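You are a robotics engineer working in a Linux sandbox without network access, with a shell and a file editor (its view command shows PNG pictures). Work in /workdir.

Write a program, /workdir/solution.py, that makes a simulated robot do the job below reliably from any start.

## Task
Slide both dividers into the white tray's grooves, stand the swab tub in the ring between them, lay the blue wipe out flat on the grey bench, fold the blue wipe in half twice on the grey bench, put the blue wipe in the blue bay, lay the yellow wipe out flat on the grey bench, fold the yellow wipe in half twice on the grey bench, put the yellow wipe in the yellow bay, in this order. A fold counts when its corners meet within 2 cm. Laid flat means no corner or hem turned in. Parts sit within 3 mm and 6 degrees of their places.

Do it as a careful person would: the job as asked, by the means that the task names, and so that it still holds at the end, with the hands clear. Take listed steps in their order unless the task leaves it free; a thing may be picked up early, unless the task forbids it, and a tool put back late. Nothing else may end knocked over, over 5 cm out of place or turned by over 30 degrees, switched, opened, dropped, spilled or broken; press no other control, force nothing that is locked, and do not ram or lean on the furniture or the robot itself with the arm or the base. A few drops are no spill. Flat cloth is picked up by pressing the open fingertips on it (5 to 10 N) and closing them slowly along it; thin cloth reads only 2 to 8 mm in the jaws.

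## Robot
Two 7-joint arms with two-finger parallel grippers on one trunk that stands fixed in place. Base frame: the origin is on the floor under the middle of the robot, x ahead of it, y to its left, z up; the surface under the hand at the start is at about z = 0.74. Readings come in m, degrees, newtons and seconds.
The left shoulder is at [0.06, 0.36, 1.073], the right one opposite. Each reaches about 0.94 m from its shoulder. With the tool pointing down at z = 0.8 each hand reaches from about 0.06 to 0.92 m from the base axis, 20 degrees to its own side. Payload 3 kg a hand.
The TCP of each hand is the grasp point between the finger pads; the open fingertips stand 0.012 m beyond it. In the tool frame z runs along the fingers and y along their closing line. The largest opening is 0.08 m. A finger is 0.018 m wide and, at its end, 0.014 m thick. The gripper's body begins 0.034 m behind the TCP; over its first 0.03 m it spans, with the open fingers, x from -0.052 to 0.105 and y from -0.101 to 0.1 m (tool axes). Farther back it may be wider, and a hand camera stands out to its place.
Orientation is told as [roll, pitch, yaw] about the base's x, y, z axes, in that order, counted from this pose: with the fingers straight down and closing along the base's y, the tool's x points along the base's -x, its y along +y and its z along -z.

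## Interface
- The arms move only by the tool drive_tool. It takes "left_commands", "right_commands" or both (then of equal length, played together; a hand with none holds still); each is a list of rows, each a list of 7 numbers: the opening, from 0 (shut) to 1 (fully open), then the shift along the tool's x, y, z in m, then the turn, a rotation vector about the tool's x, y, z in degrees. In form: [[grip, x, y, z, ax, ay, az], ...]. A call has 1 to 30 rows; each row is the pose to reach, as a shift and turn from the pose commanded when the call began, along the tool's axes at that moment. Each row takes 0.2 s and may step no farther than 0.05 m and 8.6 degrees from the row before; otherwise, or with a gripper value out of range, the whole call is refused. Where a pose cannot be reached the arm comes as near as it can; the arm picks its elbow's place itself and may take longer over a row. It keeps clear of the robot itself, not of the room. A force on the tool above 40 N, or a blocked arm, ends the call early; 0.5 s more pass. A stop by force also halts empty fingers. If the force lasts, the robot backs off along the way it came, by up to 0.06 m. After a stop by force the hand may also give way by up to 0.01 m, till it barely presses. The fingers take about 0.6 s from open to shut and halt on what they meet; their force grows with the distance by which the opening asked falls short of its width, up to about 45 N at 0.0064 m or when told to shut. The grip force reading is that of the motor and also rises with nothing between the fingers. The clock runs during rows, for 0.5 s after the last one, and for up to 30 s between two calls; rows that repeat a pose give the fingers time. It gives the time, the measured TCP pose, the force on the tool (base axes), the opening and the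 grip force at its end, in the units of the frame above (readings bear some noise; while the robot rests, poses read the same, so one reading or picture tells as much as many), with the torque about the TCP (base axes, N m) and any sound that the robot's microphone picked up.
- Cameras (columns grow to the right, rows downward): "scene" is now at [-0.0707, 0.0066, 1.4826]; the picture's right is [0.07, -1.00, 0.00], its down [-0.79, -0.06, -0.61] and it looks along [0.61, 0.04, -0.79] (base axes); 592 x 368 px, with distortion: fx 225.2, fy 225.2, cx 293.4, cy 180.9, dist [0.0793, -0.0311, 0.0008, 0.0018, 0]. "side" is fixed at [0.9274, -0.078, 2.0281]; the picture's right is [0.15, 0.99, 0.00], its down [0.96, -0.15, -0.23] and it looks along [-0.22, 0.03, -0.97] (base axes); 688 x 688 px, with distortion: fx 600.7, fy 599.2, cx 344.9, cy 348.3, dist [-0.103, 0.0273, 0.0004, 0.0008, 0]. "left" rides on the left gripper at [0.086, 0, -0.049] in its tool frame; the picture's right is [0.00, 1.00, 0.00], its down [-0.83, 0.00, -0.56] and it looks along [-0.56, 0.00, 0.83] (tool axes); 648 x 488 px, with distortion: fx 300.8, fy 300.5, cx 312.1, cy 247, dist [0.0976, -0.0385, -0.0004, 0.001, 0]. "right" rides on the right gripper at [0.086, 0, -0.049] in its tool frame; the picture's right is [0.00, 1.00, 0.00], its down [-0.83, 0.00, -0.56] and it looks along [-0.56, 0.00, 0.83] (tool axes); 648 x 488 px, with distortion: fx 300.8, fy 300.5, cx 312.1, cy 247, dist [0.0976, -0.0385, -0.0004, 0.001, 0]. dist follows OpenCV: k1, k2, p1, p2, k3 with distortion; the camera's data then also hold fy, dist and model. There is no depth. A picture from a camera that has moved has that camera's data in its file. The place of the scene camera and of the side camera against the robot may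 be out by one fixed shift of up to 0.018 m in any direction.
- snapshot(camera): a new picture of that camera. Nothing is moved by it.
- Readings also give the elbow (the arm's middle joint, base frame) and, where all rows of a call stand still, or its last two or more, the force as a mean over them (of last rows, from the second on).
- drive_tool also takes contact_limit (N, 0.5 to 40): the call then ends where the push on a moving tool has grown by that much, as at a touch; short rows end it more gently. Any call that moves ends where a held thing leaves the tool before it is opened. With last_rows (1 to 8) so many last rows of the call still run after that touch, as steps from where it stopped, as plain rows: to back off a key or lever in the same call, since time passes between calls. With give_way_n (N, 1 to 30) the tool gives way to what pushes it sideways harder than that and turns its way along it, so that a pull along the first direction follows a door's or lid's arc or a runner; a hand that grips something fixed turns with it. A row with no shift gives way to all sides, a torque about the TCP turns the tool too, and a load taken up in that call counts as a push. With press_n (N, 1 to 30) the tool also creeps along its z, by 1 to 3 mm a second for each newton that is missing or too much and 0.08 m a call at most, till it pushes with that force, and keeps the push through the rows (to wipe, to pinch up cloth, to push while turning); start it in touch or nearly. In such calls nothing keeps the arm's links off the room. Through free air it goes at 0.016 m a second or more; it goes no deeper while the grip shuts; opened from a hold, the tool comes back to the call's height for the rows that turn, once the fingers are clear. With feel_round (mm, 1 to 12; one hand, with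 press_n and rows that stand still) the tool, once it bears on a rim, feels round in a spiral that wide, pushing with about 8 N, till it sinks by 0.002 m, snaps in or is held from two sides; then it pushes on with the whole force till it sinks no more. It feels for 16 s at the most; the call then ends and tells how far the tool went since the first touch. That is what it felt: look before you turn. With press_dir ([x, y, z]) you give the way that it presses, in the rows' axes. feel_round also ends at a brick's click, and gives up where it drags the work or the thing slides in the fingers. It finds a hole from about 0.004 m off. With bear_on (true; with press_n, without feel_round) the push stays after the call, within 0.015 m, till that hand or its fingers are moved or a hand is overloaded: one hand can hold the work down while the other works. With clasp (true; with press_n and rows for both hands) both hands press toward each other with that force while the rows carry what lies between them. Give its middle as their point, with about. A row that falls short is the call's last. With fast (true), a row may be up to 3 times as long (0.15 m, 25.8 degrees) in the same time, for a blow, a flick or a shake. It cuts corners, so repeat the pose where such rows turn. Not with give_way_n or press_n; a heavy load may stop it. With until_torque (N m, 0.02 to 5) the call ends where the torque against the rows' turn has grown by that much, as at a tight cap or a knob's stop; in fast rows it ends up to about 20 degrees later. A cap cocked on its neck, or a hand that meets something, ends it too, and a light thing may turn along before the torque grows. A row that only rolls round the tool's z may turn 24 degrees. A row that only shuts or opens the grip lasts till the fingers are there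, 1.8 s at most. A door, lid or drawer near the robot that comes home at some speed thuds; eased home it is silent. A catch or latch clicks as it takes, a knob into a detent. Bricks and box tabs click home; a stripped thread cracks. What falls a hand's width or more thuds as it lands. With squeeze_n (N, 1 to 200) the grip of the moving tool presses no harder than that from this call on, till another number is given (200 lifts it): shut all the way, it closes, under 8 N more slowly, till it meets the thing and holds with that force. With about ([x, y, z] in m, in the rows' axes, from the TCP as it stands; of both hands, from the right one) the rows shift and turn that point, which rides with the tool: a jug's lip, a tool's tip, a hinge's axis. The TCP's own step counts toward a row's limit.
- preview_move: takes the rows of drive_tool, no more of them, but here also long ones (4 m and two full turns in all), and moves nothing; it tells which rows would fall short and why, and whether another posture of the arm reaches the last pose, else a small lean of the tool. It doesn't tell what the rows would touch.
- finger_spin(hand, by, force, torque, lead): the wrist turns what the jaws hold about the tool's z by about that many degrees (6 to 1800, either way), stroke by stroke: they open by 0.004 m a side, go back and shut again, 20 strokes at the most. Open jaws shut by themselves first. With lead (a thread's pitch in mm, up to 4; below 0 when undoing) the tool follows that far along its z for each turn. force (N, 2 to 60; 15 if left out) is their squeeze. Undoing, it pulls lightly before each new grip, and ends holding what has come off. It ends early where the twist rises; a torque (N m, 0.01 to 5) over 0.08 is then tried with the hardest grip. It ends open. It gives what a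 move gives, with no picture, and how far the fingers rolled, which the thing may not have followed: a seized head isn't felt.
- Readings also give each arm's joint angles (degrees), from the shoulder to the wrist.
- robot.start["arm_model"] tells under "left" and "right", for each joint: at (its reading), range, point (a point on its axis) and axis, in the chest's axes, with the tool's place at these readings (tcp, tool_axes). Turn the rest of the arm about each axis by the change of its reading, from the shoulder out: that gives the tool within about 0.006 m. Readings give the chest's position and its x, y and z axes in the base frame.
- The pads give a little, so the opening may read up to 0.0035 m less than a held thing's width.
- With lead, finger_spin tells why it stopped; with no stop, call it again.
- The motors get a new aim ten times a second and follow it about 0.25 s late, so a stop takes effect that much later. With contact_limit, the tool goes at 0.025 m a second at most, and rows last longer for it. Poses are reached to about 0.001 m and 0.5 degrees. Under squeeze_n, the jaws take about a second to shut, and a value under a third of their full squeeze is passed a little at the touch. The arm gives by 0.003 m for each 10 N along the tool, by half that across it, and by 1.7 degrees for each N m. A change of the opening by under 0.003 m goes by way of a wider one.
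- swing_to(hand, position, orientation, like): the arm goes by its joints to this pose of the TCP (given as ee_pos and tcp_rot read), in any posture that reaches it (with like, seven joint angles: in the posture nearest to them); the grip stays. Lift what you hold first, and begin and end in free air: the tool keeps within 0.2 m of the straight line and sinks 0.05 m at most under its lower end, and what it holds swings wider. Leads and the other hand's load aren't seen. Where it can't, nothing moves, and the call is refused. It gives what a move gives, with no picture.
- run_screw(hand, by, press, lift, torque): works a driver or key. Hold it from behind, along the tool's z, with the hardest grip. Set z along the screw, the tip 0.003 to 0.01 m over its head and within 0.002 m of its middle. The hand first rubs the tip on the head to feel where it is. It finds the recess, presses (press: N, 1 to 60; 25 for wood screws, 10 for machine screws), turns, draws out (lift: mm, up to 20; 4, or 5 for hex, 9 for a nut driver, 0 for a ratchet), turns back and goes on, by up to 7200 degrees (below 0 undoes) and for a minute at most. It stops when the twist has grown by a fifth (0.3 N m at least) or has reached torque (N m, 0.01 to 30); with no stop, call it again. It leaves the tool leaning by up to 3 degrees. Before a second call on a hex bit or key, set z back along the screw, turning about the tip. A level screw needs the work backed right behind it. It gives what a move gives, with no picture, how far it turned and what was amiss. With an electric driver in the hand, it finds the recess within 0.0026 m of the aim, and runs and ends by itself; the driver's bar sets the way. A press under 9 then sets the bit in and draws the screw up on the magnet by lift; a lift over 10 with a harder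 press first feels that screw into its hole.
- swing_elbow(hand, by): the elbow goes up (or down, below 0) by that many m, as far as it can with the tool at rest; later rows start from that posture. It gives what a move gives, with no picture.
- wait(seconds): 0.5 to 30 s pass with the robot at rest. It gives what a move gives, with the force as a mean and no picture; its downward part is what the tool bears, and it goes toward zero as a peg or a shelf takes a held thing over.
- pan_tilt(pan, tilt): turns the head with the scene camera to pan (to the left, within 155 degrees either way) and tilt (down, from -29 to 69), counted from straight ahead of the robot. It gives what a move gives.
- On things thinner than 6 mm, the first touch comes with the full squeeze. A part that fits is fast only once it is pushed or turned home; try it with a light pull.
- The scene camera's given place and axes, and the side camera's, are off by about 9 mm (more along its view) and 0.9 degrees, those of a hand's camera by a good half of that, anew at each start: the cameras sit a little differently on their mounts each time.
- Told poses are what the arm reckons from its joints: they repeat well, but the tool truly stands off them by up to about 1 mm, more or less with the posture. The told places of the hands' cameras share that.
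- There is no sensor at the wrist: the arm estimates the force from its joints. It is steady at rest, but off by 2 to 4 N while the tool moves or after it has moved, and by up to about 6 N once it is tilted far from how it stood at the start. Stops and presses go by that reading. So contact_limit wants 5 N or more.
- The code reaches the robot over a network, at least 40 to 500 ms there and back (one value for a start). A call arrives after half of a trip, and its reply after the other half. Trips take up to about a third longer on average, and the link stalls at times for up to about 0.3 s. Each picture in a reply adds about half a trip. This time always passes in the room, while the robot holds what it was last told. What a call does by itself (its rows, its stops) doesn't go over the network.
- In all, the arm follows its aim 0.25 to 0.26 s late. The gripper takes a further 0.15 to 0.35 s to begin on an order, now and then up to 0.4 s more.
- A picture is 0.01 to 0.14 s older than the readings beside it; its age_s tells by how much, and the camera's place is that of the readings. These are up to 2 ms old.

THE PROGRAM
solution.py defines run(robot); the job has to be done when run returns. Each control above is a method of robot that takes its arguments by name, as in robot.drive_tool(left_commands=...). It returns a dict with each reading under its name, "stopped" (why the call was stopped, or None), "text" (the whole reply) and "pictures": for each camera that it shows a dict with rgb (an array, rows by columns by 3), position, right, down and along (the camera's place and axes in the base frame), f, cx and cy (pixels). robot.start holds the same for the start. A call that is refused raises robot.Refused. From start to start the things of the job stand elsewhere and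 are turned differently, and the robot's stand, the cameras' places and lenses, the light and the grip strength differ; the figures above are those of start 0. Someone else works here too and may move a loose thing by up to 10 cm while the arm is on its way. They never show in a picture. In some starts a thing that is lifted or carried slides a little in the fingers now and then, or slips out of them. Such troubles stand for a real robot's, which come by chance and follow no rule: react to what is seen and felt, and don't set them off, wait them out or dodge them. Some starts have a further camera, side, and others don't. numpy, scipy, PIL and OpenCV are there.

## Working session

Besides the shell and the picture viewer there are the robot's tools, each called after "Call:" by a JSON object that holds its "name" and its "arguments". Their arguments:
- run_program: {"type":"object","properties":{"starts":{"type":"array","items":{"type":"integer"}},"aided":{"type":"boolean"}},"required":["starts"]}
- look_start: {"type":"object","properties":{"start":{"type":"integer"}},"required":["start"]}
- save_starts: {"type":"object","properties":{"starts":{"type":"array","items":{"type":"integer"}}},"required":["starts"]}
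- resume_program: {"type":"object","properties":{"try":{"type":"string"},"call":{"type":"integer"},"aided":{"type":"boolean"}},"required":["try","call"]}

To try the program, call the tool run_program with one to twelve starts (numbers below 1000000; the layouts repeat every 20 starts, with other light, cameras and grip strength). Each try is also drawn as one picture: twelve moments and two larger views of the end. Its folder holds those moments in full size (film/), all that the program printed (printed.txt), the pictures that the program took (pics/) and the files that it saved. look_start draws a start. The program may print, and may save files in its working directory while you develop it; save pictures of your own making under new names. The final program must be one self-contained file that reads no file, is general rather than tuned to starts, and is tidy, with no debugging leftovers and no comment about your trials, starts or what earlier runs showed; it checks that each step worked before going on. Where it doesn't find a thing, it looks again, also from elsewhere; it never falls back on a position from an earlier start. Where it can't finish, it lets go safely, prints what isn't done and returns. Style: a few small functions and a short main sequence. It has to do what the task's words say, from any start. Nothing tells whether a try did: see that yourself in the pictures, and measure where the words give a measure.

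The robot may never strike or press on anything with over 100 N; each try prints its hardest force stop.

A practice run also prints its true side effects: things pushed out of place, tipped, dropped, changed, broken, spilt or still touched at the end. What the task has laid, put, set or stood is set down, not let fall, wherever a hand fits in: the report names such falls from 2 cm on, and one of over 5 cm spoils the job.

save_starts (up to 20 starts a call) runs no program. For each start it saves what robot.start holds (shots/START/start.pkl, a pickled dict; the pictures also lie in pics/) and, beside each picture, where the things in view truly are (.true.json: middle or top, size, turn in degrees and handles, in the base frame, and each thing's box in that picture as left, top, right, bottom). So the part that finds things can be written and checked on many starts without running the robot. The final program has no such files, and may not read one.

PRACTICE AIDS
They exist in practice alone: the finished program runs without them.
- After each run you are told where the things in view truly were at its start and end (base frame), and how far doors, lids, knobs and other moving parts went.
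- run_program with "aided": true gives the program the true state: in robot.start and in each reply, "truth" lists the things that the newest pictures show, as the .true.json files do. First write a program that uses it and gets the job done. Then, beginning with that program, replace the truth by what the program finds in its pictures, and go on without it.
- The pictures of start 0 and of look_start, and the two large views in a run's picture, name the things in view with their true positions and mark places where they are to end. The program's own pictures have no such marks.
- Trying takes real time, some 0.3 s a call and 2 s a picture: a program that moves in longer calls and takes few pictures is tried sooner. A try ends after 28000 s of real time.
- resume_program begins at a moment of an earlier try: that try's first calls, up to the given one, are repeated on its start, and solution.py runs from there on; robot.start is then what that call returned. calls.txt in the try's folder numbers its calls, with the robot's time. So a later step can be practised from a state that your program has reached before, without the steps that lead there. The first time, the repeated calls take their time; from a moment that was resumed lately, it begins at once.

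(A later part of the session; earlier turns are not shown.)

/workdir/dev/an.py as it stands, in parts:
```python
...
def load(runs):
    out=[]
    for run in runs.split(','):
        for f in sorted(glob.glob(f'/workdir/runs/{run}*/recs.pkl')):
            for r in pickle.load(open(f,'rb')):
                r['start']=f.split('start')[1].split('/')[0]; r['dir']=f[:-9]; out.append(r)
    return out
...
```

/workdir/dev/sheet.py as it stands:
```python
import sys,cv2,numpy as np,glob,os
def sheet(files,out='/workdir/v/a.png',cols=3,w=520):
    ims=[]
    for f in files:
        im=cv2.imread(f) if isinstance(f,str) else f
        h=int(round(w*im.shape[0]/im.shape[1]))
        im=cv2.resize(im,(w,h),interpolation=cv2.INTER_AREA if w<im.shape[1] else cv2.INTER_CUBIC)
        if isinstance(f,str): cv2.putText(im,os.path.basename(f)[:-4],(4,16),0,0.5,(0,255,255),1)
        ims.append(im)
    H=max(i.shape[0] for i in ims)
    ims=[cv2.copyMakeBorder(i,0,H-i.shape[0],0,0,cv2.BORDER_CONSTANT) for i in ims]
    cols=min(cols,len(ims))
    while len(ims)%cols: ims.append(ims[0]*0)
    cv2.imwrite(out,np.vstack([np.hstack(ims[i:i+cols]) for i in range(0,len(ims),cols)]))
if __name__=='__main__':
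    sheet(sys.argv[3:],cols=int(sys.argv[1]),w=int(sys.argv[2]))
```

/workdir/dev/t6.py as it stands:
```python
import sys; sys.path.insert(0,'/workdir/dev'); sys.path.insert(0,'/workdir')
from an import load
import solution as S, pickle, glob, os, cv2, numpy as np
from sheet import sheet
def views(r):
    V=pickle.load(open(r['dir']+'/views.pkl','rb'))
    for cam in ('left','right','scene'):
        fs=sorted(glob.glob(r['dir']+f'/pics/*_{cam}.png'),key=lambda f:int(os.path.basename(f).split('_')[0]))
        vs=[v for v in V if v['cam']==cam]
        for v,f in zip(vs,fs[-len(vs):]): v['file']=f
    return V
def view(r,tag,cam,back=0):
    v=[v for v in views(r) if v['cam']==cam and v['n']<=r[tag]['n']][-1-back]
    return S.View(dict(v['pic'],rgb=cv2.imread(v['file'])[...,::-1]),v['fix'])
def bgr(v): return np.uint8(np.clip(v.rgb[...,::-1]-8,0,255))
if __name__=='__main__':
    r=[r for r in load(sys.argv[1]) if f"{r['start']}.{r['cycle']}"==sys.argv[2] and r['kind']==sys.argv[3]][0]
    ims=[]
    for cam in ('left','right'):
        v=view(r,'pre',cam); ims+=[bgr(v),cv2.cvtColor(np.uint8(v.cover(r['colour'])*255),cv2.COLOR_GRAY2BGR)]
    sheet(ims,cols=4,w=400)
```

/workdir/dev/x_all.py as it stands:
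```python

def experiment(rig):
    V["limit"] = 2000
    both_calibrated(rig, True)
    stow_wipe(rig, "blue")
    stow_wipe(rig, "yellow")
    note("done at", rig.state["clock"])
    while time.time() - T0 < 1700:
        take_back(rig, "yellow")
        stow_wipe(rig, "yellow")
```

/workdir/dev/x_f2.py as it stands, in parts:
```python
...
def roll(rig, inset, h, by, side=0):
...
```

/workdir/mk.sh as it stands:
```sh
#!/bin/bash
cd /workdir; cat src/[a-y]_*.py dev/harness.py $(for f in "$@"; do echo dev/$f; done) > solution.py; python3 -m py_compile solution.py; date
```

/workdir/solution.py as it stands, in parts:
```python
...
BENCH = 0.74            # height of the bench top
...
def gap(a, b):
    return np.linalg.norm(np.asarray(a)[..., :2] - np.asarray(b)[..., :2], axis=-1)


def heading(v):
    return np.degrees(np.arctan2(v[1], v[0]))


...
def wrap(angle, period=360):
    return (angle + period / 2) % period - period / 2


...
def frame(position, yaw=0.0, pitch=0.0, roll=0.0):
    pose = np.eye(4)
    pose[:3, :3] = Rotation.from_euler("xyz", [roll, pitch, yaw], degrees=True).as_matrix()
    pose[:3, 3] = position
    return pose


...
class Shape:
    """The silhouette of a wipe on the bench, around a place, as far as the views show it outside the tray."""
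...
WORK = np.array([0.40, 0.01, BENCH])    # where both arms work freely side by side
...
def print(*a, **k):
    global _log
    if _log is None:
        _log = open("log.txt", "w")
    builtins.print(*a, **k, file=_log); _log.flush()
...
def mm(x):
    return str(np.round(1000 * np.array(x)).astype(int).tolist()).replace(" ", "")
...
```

View /workdir/v/a.png

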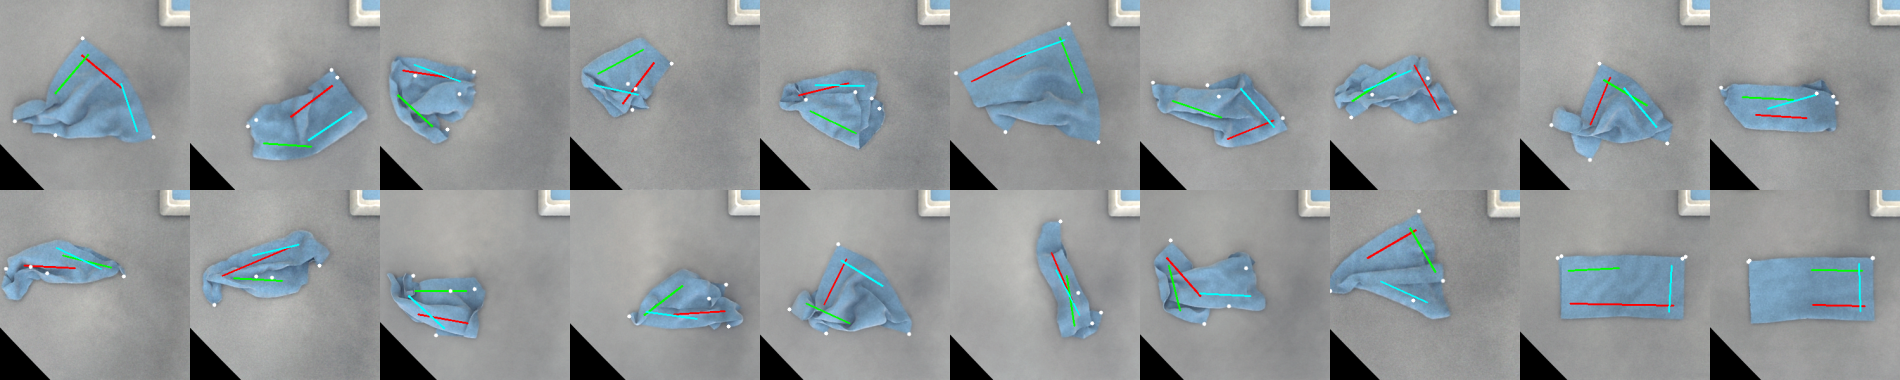

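```bash
cd /workdir && cat > dev/ed.py <<'EOF'
A, B, C, D, E, F = [f'/workdir/src/{n}.py' for n in 'a_core b_parts c_see d_cloth e_fold f_main'.split()]
def sub(path, old, new, count=1):
    s = open(path).read(); assert old in s, (path, old); open(path, 'w').write(s.replace(old, new) if count == 0 else s.replace(old, new, count))
def between(path, a, b, new):
    s = open(path).read(); i = s.index(a); j = s.index(b, i) if b else len(s); open(path, 'w').write(s[:i] + new + s[j:])
EOF
cd dev; python3 - <<'EOF'
from ed import *
between(C, '    def hems', '        square *=', '''    def polygon(self):
        """The corners, anticlockwise, between which the outline runs nearly straight, and its turn at each."""
        corners = np.insert(cv2.approxPolyDP(np.float32(self.rim[:, :2]), 0.005, True)[:, 0], 2, BENCH, axis=1)
        while True:
            headings = heading((np.roll(corners, -1, 0) - corners).T)
            turns = wrap(headings - np.roll(headings, 1))
            if np.abs(turns).min() > 16:
                return corners, turns
            corners = np.delete(corners, np.abs(turns).argmin(), 0)

    def hems(self):
        """Pairs of holds, two hands apart, inside the straight stretches of the outline; the likeliest hem first."""
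        corners, turns = self.polygon()
        sides = np.roll(corners, -1, 0) - corners
        lengths, headings = np.linalg.norm(sides, axis=1), heading(sides.T)
        square = np.exp(-((turns - 92) / 15) ** 2)
''')
EOF
cd ..; ./mk.sh x_all.py; cd dev;  python3 - <<'EOF'
from t6 import *
from solution import *
import builtins
for r in [r for r in load('047') if r['kind'] in('F1','hop') and r['colour']=='blue'][:8]:
    vw=view(r,'post','left' if r['kind']=='F1' else 'right'); sh=Shape([vw],'blue',WORK,frame([.64,-.298,.744])); builtins.print(mm([gap(*h) for h in sh.hems()]), np.round(sh.polygon()[1]))
EOF
```

```text
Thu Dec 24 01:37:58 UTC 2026
[212,204,90,87] [93. 91. 88. 88.]
[90,93,91,88] [92. 91. 90. 87.]
[207,205,90,93] [90. 90. 91. 89.]
[92,89,92,86] [92. 85. 22. 72. 89.]
[209,205,86,88] [91. 49. 46. 86. 88.]
[96,90,89,89] [89. 92. 92. 86.]
[208,205,90,87] [90. 91. 91. 88.]
[93,89,84] [71. 16. 68. 16. 87. 24. 50. 28.]
```

Call:
{"name": "run_program", "arguments": {"starts": [125,129,140,135,124,126,154,156,157,158,159,162], "aided": true}}

```text
start 125: the program ran to its end; ended at 951 s after 505 calls; force stops 1, the hardest at 44 N; side effects: none; picture: runs/049_start125/film.png
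truly, at the start (base frame, m): red divider middle [0.778, -0.306, 0.774], turned -83.0 degrees; red divider middle [0.821, -0.3, 0.774], turned -83.0 degrees; swab tub middle [0.869, -0.039, 0.785], turned -48.0 degrees; blue wipe middle [0.634, 0.424, 0.758], its own corners [[0.59, 0.472, 0.741], [0.557, 0.397, 0.741], [0.609, 0.329, 0.741], [0.739, 0.453, 0.745]], 35% lying open; grey bench top [0.62, 0.052, 0.74], turned -90.0 degrees; blue bay top [0.64, -0.187, 0.744], turned 180.0 degrees; yellow wipe middle [0.716, 0.098, 0.755], its own corners [[0.749, 0.073, 0.745], [0.762, 0.186, 0.769], [0.677, 0.193, 0.741], [0.667, -0.021, 0.743]], 40% lying open; yellow bay top [0.64, -0.409, 0.744], turned 180.0 degrees; white tray middle [0.64, -0.298, 0.762], turned 180.0 degrees; black slotted rest middle [0.799, -0.303, 0.75], turned -83.0 degrees
truly, at the end (base frame, m): red divider middle [0.639, -0.318, 0.772], turned 180.0 degrees; red divider middle [0.64, -0.261, 0.772], turned 180.0 degrees; swab tub middle [0.64, -0.29, 0.789], turned -160.0 degrees; blue wipe middle [0.643, -0.163, 0.748], its own corners [[0.7, -0.107, 0.758], [0.701, -0.105, 0.753], [0.703, -0.104, 0.751], [0.711, -0.114, 0.745]], 27% lying open; grey bench top [0.62, 0.052, 0.74], turned -90.0 degrees; blue bay top [0.64, -0.179, 0.744], turned 180.0 degrees; yellow wipe middle [0.376, 0.041, 0.746], its own corners [[0.391, 0.201, 0.743], [0.409, 0.096, 0.741], [0.322, -0.12, 0.752], [0.516, 0.007, 0.741]], 65% lying open; yellow bay top [0.64, -0.401, 0.744], turned 180.0 degrees; white tray middle [0.64, -0.29, 0.762], turned 180.0 degrees; black slotted rest middle [0.799, -0.303, 0.75], turned -83.0 degrees
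done at 622.5
                                                                                           ^^^^^^^^^^^^^^^^^^^^^^^^^^^
<run_path>.Failed: out of time

real 2051 elbows [0.4582, -0.3589]

start 129: the program ran to its end; ended at 929 s after 478 calls; force stops 2, the hardest at 40 N; side effects: none; picture: runs/049_start129/film.png
truly, at the start (base frame, m): red divider middle [0.812, -0.229, 0.774], turned -108.0 degrees; red divider middle [0.854, -0.242, 0.774], turned -108.0 degrees; swab tub middle [0.752, -0.049, 0.785], turned 128.0 degrees; blue wipe middle [0.724, 0.392, 0.759], its own corners [[0.656, 0.408, 0.741], [0.681, 0.324, 0.741], [0.761, 0.298, 0.741], [0.77, 0.486, 0.745]], 33% lying open; grey bench top [0.62, 0.052, 0.74], turned -90.0 degrees; blue bay top [0.64, -0.187, 0.744], turned 180.0 degrees; yellow wipe middle [0.74, 0.113, 0.754], its own corners [[0.76, 0.07, 0.744], [0.802, 0.183, 0.76], [0.705, 0.212, 0.741], [0.695, 0.004, 0.747]], 38% lying open; yellow bay top [0.64, -0.409, 0.744], turned 180.0 degrees; white tray middle [0.64, -0.298, 0.762], turned 180.0 degrees; black slotted rest middle [0.833, -0.235, 0.75], turned -108.0 degrees
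truly, at the end (base frame, m): red divider middle [0.641, -0.326, 0.772], turned 180.0 degrees; red divider middle [0.641, -0.268, 0.772], turned -180.0 degrees; swab tub middle [0.64, -0.297, 0.789], turned 13.0 degrees; blue wipe middle [0.639, -0.182, 0.749], its own corners [[0.698, -0.122, 0.747], [0.705, -0.134, 0.745], [0.699, -0.127, 0.755], [0.699, -0.126, 0.75]], 26% lying open; grey bench top [0.62, 0.052, 0.74], turned -90.0 degrees; blue bay top [0.64, -0.186, 0.744], turned 180.0 degrees; yellow wipe middle [0.365, 0.01, 0.746], its own corners [[0.464, 0.124, 0.755], [0.228, 0.102, 0.751], [0.36, -0.012, 0.741], [0.477, -0.105, 0.753]], 79% lying open; yellow bay top [0.64, -0.408, 0.744], turned 180.0 degrees; white tray middle [0.64, -0.297, 0.762], turned 180.0 degrees; black slotted rest middle [0.833, -0.235, 0.75], turned -108.0 degrees
                                                                                           ^^^^^^^^^^^^^^^^^^^^^^^^^^^
<run_path>.Failed: out of time

real 2015 elbows [0.439, -0.3671]

start 140: the program ran to its end; ended at 1029 s after 526 calls; force stops 4, the hardest at 40 N; side effects: none; picture: runs/049_start140/film.png
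truly, at the start (base frame, m): red divider middle [0.792, -0.352, 0.774], turned -83.0 degrees; red divider middle [0.836, -0.346, 0.774], turned -83.0 degrees; swab tub middle [0.794, -0.056, 0.785], turned -125.0 degrees; blue wipe middle [0.674, 0.419, 0.758], its own corners [[0.61, 0.477, 0.741], [0.615, 0.39, 0.741], [0.664, 0.314, 0.741], [0.759, 0.481, 0.745]], 32% lying open; grey bench top [0.62, 0.052, 0.74], turned -90.0 degrees; blue bay top [0.64, -0.187, 0.744], turned 180.0 degrees; yellow wipe middle [0.702, 0.123, 0.755], its own corners [[0.743, 0.062, 0.741], [0.78, 0.173, 0.764], [0.65, 0.233, 0.741], [0.632, 0.016, 0.745]], 43% lying open; yellow bay top [0.64, -0.409, 0.744], turned 180.0 degrees; white tray middle [0.64, -0.298, 0.762], turned 180.0 degrees; black slotted rest middle [0.814, -0.349, 0.75], turned -83.0 degrees
truly, at the end (base frame, m): red divider middle [0.641, -0.327, 0.772], turned -180.0 degrees; red divider middle [0.641, -0.269, 0.772], turned 180.0 degrees; swab tub middle [0.641, -0.298, 0.789], turned 122.0 degrees; blue wipe middle [0.643, -0.181, 0.75], its own corners [[0.702, -0.123, 0.749], [0.71, -0.129, 0.745], [0.708, -0.132, 0.756], [0.706, -0.134, 0.754]], 26% lying open; grey bench top [0.62, 0.052, 0.74], turned -90.0 degrees; blue bay top [0.641, -0.187, 0.744], turned -180.0 degrees; yellow wipe middle [0.399, 0.013, 0.742], its own corners [[0.272, 0.062, 0.743], [0.517, 0.074, 0.741], [0.521, 0.078, 0.742], [0.274, 0.065, 0.745]], 51% lying open; yellow bay top [0.641, -0.409, 0.744], turned -180.0 degrees; white tray middle [0.641, -0.298, 0.762], turned -180.0 degrees
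                                                                                           ^^^^^^^^^^^^^^^^^^^^^^^^^^^
<run_path>.Failed: out of time

real 2000 elbows [0.399, -0.3699]

start 135: the program ran to its end; ended at 984 s after 526 calls; force stops 3, the hardest at 46 N; side effects: none; picture: runs/049_start135/film.png
truly, at the start (base frame, m): red divider middle [0.836, -0.243, 0.774], turned -87.0 degrees; red divider middle [0.88, -0.24, 0.774], turned -87.0 degrees; swab tub middle [0.742, -0.016, 0.785], turned -27.0 degrees; blue wipe middle [0.704, 0.385, 0.758], its own corners [[0.626, 0.411, 0.741], [0.629, 0.341, 0.741], [0.719, 0.281, 0.748], [0.771, 0.466, 0.745]], 34% lying open; grey bench top [0.62, 0.052, 0.74], turned -90.0 degrees; blue bay top [0.64, -0.187, 0.744], turned 180.0 degrees; yellow wipe middle [0.727, 0.099, 0.754], its own corners [[0.78, 0.037, 0.744], [0.81, 0.172, 0.762], [0.651, 0.188, 0.741], [0.68, -0.018, 0.749]], 47% lying open; yellow bay top [0.64, -0.409, 0.744], turned 180.0 degrees; white tray middle [0.64, -0.298, 0.762], turned 180.0 degrees
truly, at the end (base frame, m): red divider middle [0.639, -0.326, 0.772], turned -180.0 degrees; red divider middle [0.639, -0.268, 0.772], turned 180.0 degrees; swab tub middle [0.639, -0.296, 0.789], turned -144.0 degrees; blue wipe middle [0.647, -0.191, 0.749], its own corners [[0.702, -0.132, 0.747], [0.705, -0.133, 0.745], [0.701, -0.13, 0.758], [0.699, -0.127, 0.751]], 26% lying open; grey bench top [0.62, 0.052, 0.74], turned -90.0 degrees; blue bay top [0.639, -0.186, 0.744], turned -180.0 degrees; yellow wipe middle [0.377, 0.015, 0.744], its own corners [[0.409, 0.144, 0.741], [0.434, 0.134, 0.742], [0.443, -0.108, 0.742], [0.442, -0.098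, 0.741]], 51% lying open; yellow bay top [0.639, -0.408, 0.744], turned -180.0 degrees; white tray middle [0.639, -0.297, 0.762], turned -180.0 degrees; black slotted rest middle [0.858, -0.242, 0.75], turned -87.0 degrees
done at 640.6
                                                                                           ^^^^^^^^^^^^^^^^^^^^^^^^^^^
<run_path>.Failed: out of time

real 2049 elbows [0.4341, -0.3922]

start 124: the program ran to its end; ended at 939 s after 434 calls; force stops 2, the hardest at 40 N; side effects: none; picture: runs/049_start124/film.png
truly, at the start (base frame, m): red divider middle [0.839, -0.273, 0.774], turned -86.0 degrees; red divider middle [0.883, -0.27, 0.774], turned -86.0 degrees; swab tub middle [0.773, -0.015, 0.785], turned -66.0 degrees; blue wipe middle [0.641, 0.398, 0.76], its own corners [[0.567, 0.417, 0.742], [0.586, 0.33, 0.741], [0.659, 0.294, 0.741], [0.713, 0.483, 0.745]], 36% lying open; grey bench top [0.62, 0.052, 0.74], turned -90.0 degrees; blue bay top [0.64, -0.187, 0.744], turned 180.0 degrees; yellow wipe middle [0.701, 0.117, 0.753], its own corners [[0.721, 0.088, 0.747], [0.755, 0.193, 0.742], [0.653, 0.213, 0.741], [0.648, -0.001, 0.743]], 42% lying open; yellow bay top [0.64, -0.409, 0.744], turned 180.0 degrees; white tray middle [0.64, -0.298, 0.762], turned 180.0 degrees; black slotted rest middle [0.861, -0.272, 0.75], turned -86.0 degrees
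truly, at the end (base frame, m): red divider middle [0.639, -0.325, 0.772], turned 180.0 degrees; red divider middle [0.64, -0.268, 0.772], turned 180.0 degrees; swab tub middle [0.64, -0.297, 0.789], turned 172.0 degrees; blue wipe middle [0.646, -0.186, 0.748], its own corners [[0.709, -0.128, 0.75], [0.713, -0.14, 0.745], [0.706, -0.135, 0.757], [0.693, -0.141, 0.751]], 27% lying open; grey bench top [0.62, 0.052, 0.74], turned -90.0 degrees; blue bay top [0.64, -0.185, 0.744], turned 180.0 degrees; yellow wipe middle [0.347, 0.004, 0.748], its own corners [[0.384, -0.047, 0.758], [0.387, -0.044, 0.753], [0.312, -0.053, 0.755], [0.37, -0.045, 0.755]], 18% lying open; yellow bay top [0.639, -0.407, 0.744], turned 180.0 degrees; white tray middle [0.64, -0.296, 0.762], turned 180.0 degrees; black slotted rest middle [0.861, -0.272, 0.75], turned -86.0 degrees
done at 771.9
                                                                                           ^^^^^^^^^^^^^^^^^^^^^^^^^^^
<run_path>.Failed: out of time

real 2027 elbows [0.422, -0.4071]

start 126: the program ran to its end; ended at 930 s after 493 calls; force stops 5, the hardest at 46 N; side effects: none; picture: runs/049_start126/film.png
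truly, at the start (base frame, m): red divider middle [0.793, -0.316, 0.774], turned -111.0 degrees; red divider middle [0.834, -0.333, 0.774], turned -111.0 degrees; swab tub middle [0.868, -0.104, 0.785], turned -23.0 degrees; blue wipe middle [0.686, 0.41, 0.756], its own corners [[0.636, 0.464, 0.741], [0.609, 0.399, 0.741], [0.679, 0.289, 0.742], [0.781, 0.454, 0.745]], 35% lying open; grey bench top [0.62, 0.052, 0.74], turned -90.0 degrees; blue bay top [0.64, -0.187, 0.744], turned 180.0 degrees; yellow wipe middle [0.79, 0.093, 0.756], its own corners [[0.83, 0.067, 0.741], [0.836, 0.187, 0.741], [0.764, 0.175, 0.745], [0.741, -0.019, 0.745]], 37% lying open; yellow bay top [0.64, -0.409, 0.744], turned 180.0 degrees; white tray middle [0.64, -0.298, 0.762], turned 180.0 degrees
truly, at the end (base frame, m): red divider middle [0.64, -0.328, 0.772], turned 180.0 degrees; red divider middle [0.64, -0.27, 0.772], turned 180.0 degrees; swab tub middle [0.64, -0.298, 0.789], turned -131.0 degrees; blue wipe middle [0.653, -0.195, 0.749], its own corners [[0.715, -0.139, 0.748], [0.714, -0.14, 0.745], [0.698, -0.131, 0.747], [0.703, -0.146, 0.745]], 26% lying open; grey bench top [0.62, 0.052, 0.74], turned -90.0 degrees; blue bay top [0.639, -0.188, 0.744], turned 180.0 degrees; yellow wipe middle [0.4, 0.031, 0.743], its own corners [[0.281, 0.1, 0.747], [0.505, 0.147, 0.742], [0.528, -0.084, 0.743], [0.287, -0.089, 0.741]], 85% lying open; yellow bay top [0.639, -0.41, 0.744], turned 180.0 degrees; white tray middle [0.639, -0.299, 0.762], turned 180.0 degrees; black slotted rest middle [0.813, -0.325, 0.75], turned -112.0 degrees
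done at 584.0
                                                                                           ^^^^^^^^^^^^^^^^^^^^^^^^^^^
<run_path>.Failed: out of time

real 2081 elbows [0.4439, -0.383]

start 154: the program ran to its end; ended at 1055 s after 559 calls; force stops 3, the hardest at 44 N; side effects: none; picture: runs/049_start154/film.png
truly, at the start (base frame, m): red divider middle [0.842, -0.238, 0.774], turned -85.0 degrees; red divider middle [0.886, -0.234, 0.774], turned -85.0 degrees; swab tub middle [0.733, -0.033, 0.785], turned 53.0 degrees; blue wipe middle [0.656, 0.395, 0.759], its own corners [[0.615, 0.438, 0.741], [0.584, 0.361, 0.741], [0.618, 0.308, 0.742], [0.753, 0.426, 0.746]], 33% lying open; grey bench top [0.62, 0.052, 0.74], turned -90.0 degrees; blue bay top [0.64, -0.187, 0.744], turned 180.0 degrees; yellow wipe middle [0.76, 0.085, 0.755], its own corners [[0.804, 0.049, 0.741], [0.815, 0.171, 0.746], [0.677, 0.15, 0.741], [0.748, -0.018, 0.755]], 38% lying open; yellow bay top [0.64, -0.409, 0.744], turned 180.0 degrees; white tray middle [0.64, -0.298, 0.762], turned 180.0 degrees
truly, at the end (base frame, m): red divider middle [0.641, -0.324, 0.772], turned 180.0 degrees; red divider middle [0.641, -0.267, 0.772], turned 180.0 degrees; swab tub middle [0.64, -0.296, 0.789], turned -63.0 degrees; blue wipe middle [0.648, -0.188, 0.748], its own corners [[0.703, -0.128, 0.755], [0.701, -0.125, 0.75], [0.702, -0.122, 0.749], [0.707, -0.13, 0.745]], 27% lying open; grey bench top [0.62, 0.052, 0.74], turned -90.0 degrees; blue bay top [0.641, -0.184, 0.744], turned 180.0 degrees; yellow wipe middle [0.637, -0.414, 0.749], its own corners [[0.69, -0.477, 0.75], [0.694, -0.474, 0.752], [0.686, -0.478, 0.758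], [0.685, -0.48, 0.751]], 27% lying open; yellow bay top [0.64, -0.406, 0.744], turned 180.0 degrees; white tray middle [0.64, -0.295, 0.762], turned 180.0 degrees; black slotted rest middle [0.864, -0.236, 0.75], turned -85.0 degrees
done at 624.6
real 2232 elbows [0.429, -0.37]

start 156: the program ran to its end; ended at 900 s after 441 calls; force stops 4, the hardest at 40 N; side effects: none; picture: runs/049_start156/film.png
truly, at the start (base frame, m): red divider middle [0.797, -0.301, 0.774], turned -90.0 degrees; red divider middle [0.841, -0.301, 0.774], turned -90.0 degrees; swab tub middle [0.855, -0.047, 0.785], turned -7.0 degrees; blue wipe middle [0.686, 0.396, 0.759], its own corners [[0.643, 0.464, 0.741], [0.614, 0.391, 0.741], [0.625, 0.317, 0.741], [0.797, 0.415, 0.744]], 33% lying open; grey bench top [0.62, 0.052, 0.74], turned -90.0 degrees; blue bay top [0.64, -0.187, 0.744], turned 180.0 degrees; yellow wipe middle [0.732, 0.106, 0.754], its own corners [[0.76, 0.086, 0.741], [0.786, 0.18, 0.743], [0.654, 0.189, 0.741], [0.687, -0.016, 0.743]], 40% lying open; yellow bay top [0.64, -0.409, 0.744], turned 180.0 degrees; white tray middle [0.64, -0.298, 0.762], turned 180.0 degrees; black slotted rest middle [0.819, -0.301, 0.75], turned -90.0 degrees
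truly, at the end (base frame, m): red divider middle [0.641, -0.327, 0.772], turned 180.0 degrees; red divider middle [0.64, -0.269, 0.772], turned 180.0 degrees; swab tub middle [0.64, -0.297, 0.789], turned -117.0 degrees; blue wipe middle [0.642, -0.185, 0.75], its own corners [[0.699, -0.126, 0.746], [0.701, -0.132, 0.752], [0.699, -0.125, 0.752], [0.699, -0.125, 0.748]], 26% lying open; grey bench top [0.62, 0.052, 0.74], turned -90.0 degrees; blue bay top [0.64, -0.187, 0.744], turned 180.0 degrees; yellow wipe middle [0.402, 0.001, 0.749], its own corners [[0.539, -0.023, 0.741], [0.485, -0.073, 0.745], [0.316, -0.058, 0.752], [0.385, 0.052, 0.748]], 39% lying open; yellow bay top [0.64, -0.409, 0.744], turned 180.0 degrees; white tray middle [0.64, -0.298, 0.762], turned 180.0 degrees; black slotted rest middle [0.819, -0.301, 0.75], turned -90.0 degrees
done at 644.7
                                                                                           ^^^^^^^^^^^^^^^^^^^^^^^^^^^
<run_path>.Failed: out of time

real 2041 elbows [0.4319, -0.3679]

start 157: the program ran to its end; ended at 962 s after 492 calls; force stops 3, the hardest at 45 N; side effects: none; picture: runs/049_start157/film.png
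truly, at the start (base frame, m): red divider middle [0.856, -0.325, 0.774], turned -53.0 degrees; red divider middle [0.891, -0.299, 0.774], turned -53.0 degrees; swab tub middle [0.793, -0.125, 0.785], turned 86.0 degrees; blue wipe middle [0.652, 0.39, 0.758], its own corners [[0.584, 0.457, 0.741], [0.569, 0.367, 0.741], [0.661, 0.302, 0.743], [0.733, 0.456, 0.745]], 33% lying open; grey bench top [0.62, 0.052, 0.74], turned -90.0 degrees; blue bay top [0.64, -0.187, 0.744], turned 180.0 degrees; yellow wipe middle [0.72, 0.12, 0.757], its own corners [[0.754, 0.069, 0.743], [0.795, 0.185, 0.758], [0.707, 0.203, 0.741], [0.666, 0.018, 0.744]], 37% lying open; yellow bay top [0.64, -0.409, 0.744], turned 180.0 degrees; white tray middle [0.64, -0.298, 0.762], turned 180.0 degrees
truly, at the end (base frame, m): red divider middle [0.641, -0.328, 0.772], turned -180.0 degrees; red divider middle [0.641, -0.269, 0.772], turned -180.0 degrees; swab tub middle [0.64, -0.298, 0.789], turned -21.0 degrees; blue wipe middle [0.648, -0.186, 0.752], its own corners [[0.7, -0.125, 0.748], [0.699, -0.124, 0.745], [0.682, -0.129, 0.745], [0.701, -0.126, 0.75]], 24% lying open; grey bench top [0.62, 0.052, 0.74], turned -90.0 degrees; blue bay top [0.641, -0.188, 0.744], turned -180.0 degrees; yellow wipe middle [0.356, 0.017, 0.742], its own corners [[0.482, -0.097, 0.741], [0.237, -0.101, 0.743], [0.226, 0.13, 0.745], [0.422, 0.077, 0.741]], 92% lying open; yellow bay top [0.641, -0.41, 0.744], turned -180.0 degrees; white tray middle [0.641, -0.299, 0.762], turned -180.0 degrees; black slotted rest middle [0.873, -0.312, 0.75], turned -53.0 degrees
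done at 722.1
                                                                                           ^^^^^^^^^^^^^^^^^^^^^^^^^^^
<run_path>.Failed: out of time

real 2026 elbows [0.4291, -0.399]

start 158: the program ran to its end; ended at 978 s after 486 calls; force stops 2, the hardest at 40 N; side effects: none; picture: runs/049_start158/film.png
truly, at the start (base frame, m): red divider middle [0.795, -0.219, 0.774], turned -106.0 degrees; red divider middle [0.838, -0.232, 0.774], turned -106.0 degrees; swab tub middle [0.768, -0.033, 0.785], turned 166.0 degrees; blue wipe middle [0.593, 0.392, 0.759], its own corners [[0.52, 0.401, 0.741], [0.545, 0.333, 0.741], [0.597, 0.306, 0.741], [0.656, 0.477, 0.746]], 32% lying open; grey bench top [0.62, 0.052, 0.74], turned -90.0 degrees; blue bay top [0.64, -0.187, 0.744], turned 180.0 degrees; yellow wipe middle [0.724, 0.104, 0.756], its own corners [[0.761, 0.054, 0.742], [0.811, 0.145, 0.77], [0.66, 0.213, 0.741], [0.656, 0.001, 0.744]], 41% lying open; yellow bay top [0.64, -0.409, 0.744], turned 180.0 degrees; white tray middle [0.64, -0.298, 0.762], turned 180.0 degrees; black slotted rest middle [0.816, -0.225, 0.75], turned -106.0 degrees
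truly, at the end (base frame, m): red divider middle [0.641, -0.327, 0.772], turned 180.0 degrees; red divider middle [0.641, -0.269, 0.772], turned -180.0 degrees; swab tub middle [0.641, -0.297, 0.789], turned 52.0 degrees; blue wipe middle [0.646, -0.187, 0.751], its own corners [[0.701, -0.129, 0.746], [0.709, -0.14, 0.752], [0.706, -0.129, 0.751], [0.707, -0.131, 0.745]], 25% lying open; grey bench top [0.62, 0.052, 0.74], turned -90.0 degrees; blue bay top [0.641, -0.187, 0.744], turned -180.0 degrees; yellow wipe middle [0.407, 0.013, 0.749], its own corners [[0.358, -0.065, 0.741], [0.49, -0.056, 0.741], [0.482, 0.016, 0.744], [0.332, 0.007, 0.741]], 36% lying open; yellow bay top [0.641, -0.409, 0.744], turned -180.0 degrees; white tray middle [0.641, -0.298, 0.762], turned -180.0 degrees; black slotted rest middle [0.816, -0.225, 0.75], turned -106.0 degrees
done at 791.5
                                                                                           ^^^^^^^^^^^^^^^^^^^^^^^^^^^
<run_path>.Failed: out of time

real 2013 elbows [0.414, -0.3651]

start 159: the program ran to its end; ended at 1171 s after 592 calls; force stops 1, the hardest at 40 N; side effects: none; picture: runs/049_start159/film.png
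truly, at the start (base frame, m): red divider middle [0.856, -0.302, 0.774], turned -94.0 degrees; red divider middle [0.9, -0.304, 0.774], turned -94.0 degrees; swab tub middle [0.778, -0.076, 0.785], turned 59.0 degrees; blue wipe middle [0.726, 0.387, 0.759], its own corners [[0.653, 0.433, 0.741], [0.658, 0.363, 0.742], [0.727, 0.284, 0.741], [0.804, 0.454, 0.745]], 32% lying open; grey bench top [0.62, 0.052, 0.74], turned -90.0 degrees; blue bay top [0.64, -0.187, 0.744], turned 180.0 degrees; yellow wipe middle [0.739, 0.124, 0.756], its own corners [[0.76, 0.081, 0.742], [0.793, 0.202, 0.741], [0.725, 0.229, 0.741], [0.666, 0.033, 0.743]], 37% lying open; yellow bay top [0.64, -0.409, 0.744], turned 180.0 degrees; white tray middle [0.64, -0.298, 0.762], turned 180.0 degrees
truly, at the end (base frame, m): red divider middle [0.641, -0.325, 0.772], turned -180.0 degrees; red divider middle [0.64, -0.267, 0.772], turned -180.0 degrees; swab tub middle [0.641, -0.296, 0.789], turned -52.0 degrees; blue wipe middle [0.651, -0.183, 0.752], its own corners [[0.71, -0.129, 0.745], [0.711, -0.127, 0.748], [0.709, -0.124, 0.758], [0.703, -0.131, 0.745]], 24% lying open; grey bench top [0.62, 0.052, 0.74], turned -90.0 degrees; blue bay top [0.641, -0.186, 0.744], turned -180.0 degrees; yellow wipe middle [0.739, 0.124, 0.756], its own corners [[0.76, 0.081, 0.742], [0.793, 0.202, 0.741], [0.725, 0.229, 0.741], [0.666, 0.033, 0.743]], 37% lying open; yellow bay top [0.641, -0.408, 0.744], turned -180.0 degrees; white tray middle [0.641, -0.297, 0.762], turned -180.0 degrees; black slotted rest middle [0.878, -0.303, 0.75], turned -94.0 degrees
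                                                                                           ^^^^^^^^^^^^^^^^^^^^^^^^^^^
<run_path>.Failed: out of time

real 2265 elbows [0.428, -0.3699]

start 162: the program ran to its end; ended at 1031 s after 565 calls; force stops 3, the hardest at 47 N; side effects: none; picture: runs/049_start162/film.png
truly, at the start (base frame, m): red divider middle [0.787, -0.265, 0.774], turned -75.0 degrees; red divider middle [0.83, -0.254, 0.774], turned -75.0 degrees; swab tub middle [0.857, -0.039, 0.785], turned -138.0 degrees; blue wipe middle [0.616, 0.391, 0.757], its own corners [[0.575, 0.424, 0.741], [0.547, 0.365, 0.759], [0.615, 0.264, 0.741], [0.724, 0.431, 0.746]], 37% lying open; grey bench top [0.62, 0.052, 0.74], turned -90.0 degrees; blue bay top [0.64, -0.187, 0.744], turned 180.0 degrees; yellow wipe middle [0.771, 0.077, 0.754], its own corners [[0.806, 0.043, 0.742], [0.837, 0.151, 0.751], [0.709, 0.172, 0.741], [0.714, -0.045, 0.744]], 46% lying open; yellow bay top [0.64, -0.409, 0.744], turned 180.0 degrees; white tray middle [0.64, -0.298, 0.762], turned 180.0 degrees; black slotted rest middle [0.809, -0.259, 0.75], turned -75.0 degrees
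truly, at the end (base frame, m): red divider middle [0.644, -0.327, 0.772], turned 180.0 degrees; red divider middle [0.645, -0.269, 0.772], turned 180.0 degrees; swab tub middle [0.644, -0.297, 0.789], turned 110.0 degrees; blue wipe middle [0.647, -0.178, 0.748], its own corners [[0.709, -0.125, 0.753], [0.718, -0.135, 0.748], [0.711, -0.121, 0.747], [0.708, -0.124, 0.75]], 27% lying open; grey bench top [0.62, 0.052, 0.74], turned -90.0 degrees; blue bay top [0.644, -0.187, 0.744], turned 180.0 degrees; yellow wipe middle [0.653, -0.415, 0.75], its own corners [[0.718, -0.465, 0.752], [0.702, -0.454, 0.75], [0.717, -0.464, 0.749], [0.711, -0.473, 0.745]], 25% lying open; yellow bay top [0.643, -0.409, 0.744], turned 180.0 degrees; white tray middle [0.644, -0.298, 0.762], turned 180.0 degrees; black slotted rest middle [0.808, -0.26, 0.75], turned -75.0 degrees
done at 640.4
real 2214 elbows [0.4201, -0.3638]
```

```bash
cd /workdir; cat > dev/fl.py <<'EOF'
import sys,glob,re
for f in sorted(glob.glob(f'/workdir/runs/{sys.argv[1]}*/events.txt')):
    o=[]
    for l in open(f):
        w=l.split()
        if 'see#' in l:
            s=str(int(round(100*float(w[3]))))
            if len(w)>6:
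                d=sorted(eval(w[6]))
                if d[-1]<70: s+=f'({d[-1]})'
                elif d[1]<45 and 0.45<float(w[3])<0.58 and d[2]>200 and o and o[-1][0] in '91': s+=f'<{d[1]}>'
            o.append(s)
        elif w[0]=='even?': continue
        elif w[0]=='CYCLE': o.append('\n   ')
        else: o.append({'scrape':'c','slide':'l','fetch':'f','shake':'S','missed':'m','two':'T'}.get(w[0],'['+w[0]+']'))
    print(f.split('start')[1].split('/')[0],re.sub(r' ([clSfT]) ',r'\1',' '.join(o)))
EOF
python3 dev/fl.py 049; grep -h '!!' runs/049*/log.txt | grep -o '!! .*' | sed 's/[-0-9.]\+/N/g' | cut -c1-130 | sort | uniq -c; grep -h "^tray" runs/049_start1[25]*/log.txt | sed 's/tray//' | tr -s ' ' | tr '\n' ' ' | cut -c1-1500
```

```text
124 
    36f53c58T56T79c99 50<20>l50 27(24) 26(19) 26(19) 
    42f79c89c100 51<5>l51 27(12) 26(11) 26(11) [back] 
    19(12)T15(63)T16 T
125 
    36f40c77c99l98 51<10>l51 27(21) 26(12) 26(12) 
    41f79c83c99 51<11>l51 27(20) 26(13) 26(13) [back] 
    14(43)T15(9)T41c44 mT45T60c93c94 T
126 
    35f38c90c98 51<7>l51 27(27) 26(23) 26(23) 
    37f78c95c98 50<4>l50 26(5) 25(11) 25(11) [back] 
    22(24)T27(47)T30T30T44c48T51 T
129 
    33f33c33T66c76c93c96c99 50<7>l51 27(20) 27(13) 26(13) 
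    39f78c91c99 51<7>l51 27(19) 27(18) 27(17) 27(17) [BAD3] [unreached]T27(17)T27T27T51 c
135 
    34f41c62c76c87c99 50<6>l50 27(21) 26(14) 26(14) 
    47f80c90c99 50<5>l51 26(9) 26(12) 26(12) [back] 
    1(22)f19(22)c26(23) mT26(25)T24T25T25T53c74c96
140 
    30f42c45T62c93c98l97 51<5>l51 27(32) 28(29) 28(31) 27(33) [BAD3]T41c44T86c98 49<6> 49 [BAD1]T74c88c98l98 50<7>l51 26(8) 26(12) 26(12) 
    44f90c96c99 50<6>l51
154 
    33f53c72c97c98 51<9>l51 27(18) 27(12) 27(12) 
    39f76c81c99 51<6>l51 26(7) 26(10) 26(10) [back] 
    1(16)f16(16)c18(19)T37c42T35T70c82c97 50<6>l50 27(24) 26(17) 26(17)
156 
    33f64c91c99l97c99 51<6>l51 27(14) 25(7) 25(7) 
    38f79c94c99 51<5>l51 26(7) 25(9) 25(9) [back] 
    20(13)T17T18 mT20 T
157 
    33f43c48T50T64c87c94c96 50<6>l50 25(16) 25(7) 25(7) 
    36f90c98 50<8>l51 27(22) 26(14) 26(14) [back] 
    2(48)f20(48)c23T23T38c41T50 c
158 
    32f41c50c80c99l94c99 51<11>l51 27(14) 25(8) 25(8) 
    43f82c86c100 51<5>l51 26(5) 24(32) 24(33) 24(40) 24(40) [back] 
    1(33)f22(33)c25(26) mT25(24)T35 c
159 
    31f44c45T74c96 m 95 95 [BAD1]c97l93c94c93c98 50<7>l51 27(28) 26(32) 25(48) 24(53) [BAD3] mT24(53) mT24(61)T40c41T64c84c98 48<12>l48 48 [BAD1]T94c97l91c97 50<16>l50 26(25) 25(18) 25(18) 
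   
162 
    37f54c57T73c98l98 50<5>l50 26(21) 26(17) 26(17) 
    45f93c98 50<5>l50 25(7) 25(9) 25(9) [back] 
    1(28)f24(28)c25(26)T62c79c83c96 49<20>l49 26(32) 25(30) 24(25) 24(25)
     60 !! left hand out of reach, approached as far as the arm can: row N (row N: the arm would meet the other arm; short by N m and N de
      3 !! stopped in row N (left hand): the force on the tool passed its limit at N N (the readings are from after the stop); the command
     10 !! stopped in row N (left hand): the held thing left the tool; the commanded pose is now the measured one
     74 !! stopped in row N (right hand): the force on the tool changed by as much as was asked; the commanded pose now lies on the row's 
     30 !! stopped in row N (right hand): the force on the tool passed its limit at N N (the readings are from after the stop); the comman
     10 !! stopped in row N (right hand): the held thing left the tool; the commanded pose is now the measured one
 [0.0001 0.0003 0.0008] 1.0  [-0.0002 -0.0009 -0.0017] 1.0  [ 0.0001 -0.0012 -0.0015] 1.0  [ 0.0001 -0.001 -0.0016] 1.0  [ 0.0034 -0.0006 0.0117] 1.0  [ 0.0001 0.0002 -0.0005] 1.0  [-0.0001 0.0001 0.0005] 1.0  [-0.0007 0.0004 -0.0004] 1.0  [-0.0007 -0.0002 -0.0005] 1.0  [-0.0001 0.0044 -0.002 ] 1.0  [-0.0013 0.0006 0.0046] 1.0  [-0.001 0.0004 0.0038] 1.0  [ 0.0004 0.0016 -0.0006] 1.0  [-0.0002 0.0009 -0.0008] 1.0  [-0.0002 0.0005 -0.0001] 1.0  [-0.0008 0.0004 -0.0012] 1.0  [-0.0015 0.0021 -0.0086] 1.0  [ 0.0003 -0.0003 -0.0009] 1.0  [-0.0002 0.0002 0.0006] 1.0  [0.0005 0.0005 0.0005] 1.0  [0.0005 0.0008 0.0006] 1.0  [0. 0.0009 0.0005] 1.0  [ 0.0016 -0.0002 -0.0009] 1.0  [-0.0001 0.0008 0.0016] 1.0  [-0.0001 0.0015 0.0016] 1.0  [0.0005 0.0014 0.0001] 1.0  [ 0.0006 0.0012 -0.0004] 1.0  [ 0.0029 0.0013 -0.0063] 1.0  [ 0.0003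 0.0002 -0.0005] 1.0  [ 0.0005 0.0027 -0.0005] 1.0  [0.0002 0.0001 0.0006] 1.0  [ 0.0002 -0.0002 0.0001] 1.0  [-0.0002 -0.0003 0.0005] 1.0  [0.0001 0.0004 0.0005] 1.0  [-0.0024 -0.0015 -0.0001] 1.0  [ 0.0002 -0.0001 -0.0008] 1.0  [-0.0001 0.0002 0.0011] 1.0  [ 0.0011 -0.001 0.001 ] 1.0  [ 0.0006 -0.0008 0.0024] 1.0  [ 0.0009 -0.0004 0.0017] 1.0  [0.0022 0.0024 0.0039] 1.0  [ 0.0001 -0. -0.0005] 1.0  [ 0.0001 -0.0001 0.0012] 1.0  [0.0012 0.0001 0.0013] 1.0  [ 0.0009 -0.0001 0.0015] 1.0  [0.0011 0.0003 0.001 ] 1.0  [ 0.0013 -0.0002 -0.0007] 1.0  [ 0.0011 0.0004 -0.0022] 1.0  [-0.0001 -0.001 0.0009] 1.0  [ 0.0015 -0.0001 0.002 ] 1.0  [0.0012 0.0005 0.0028] 1.0  
```

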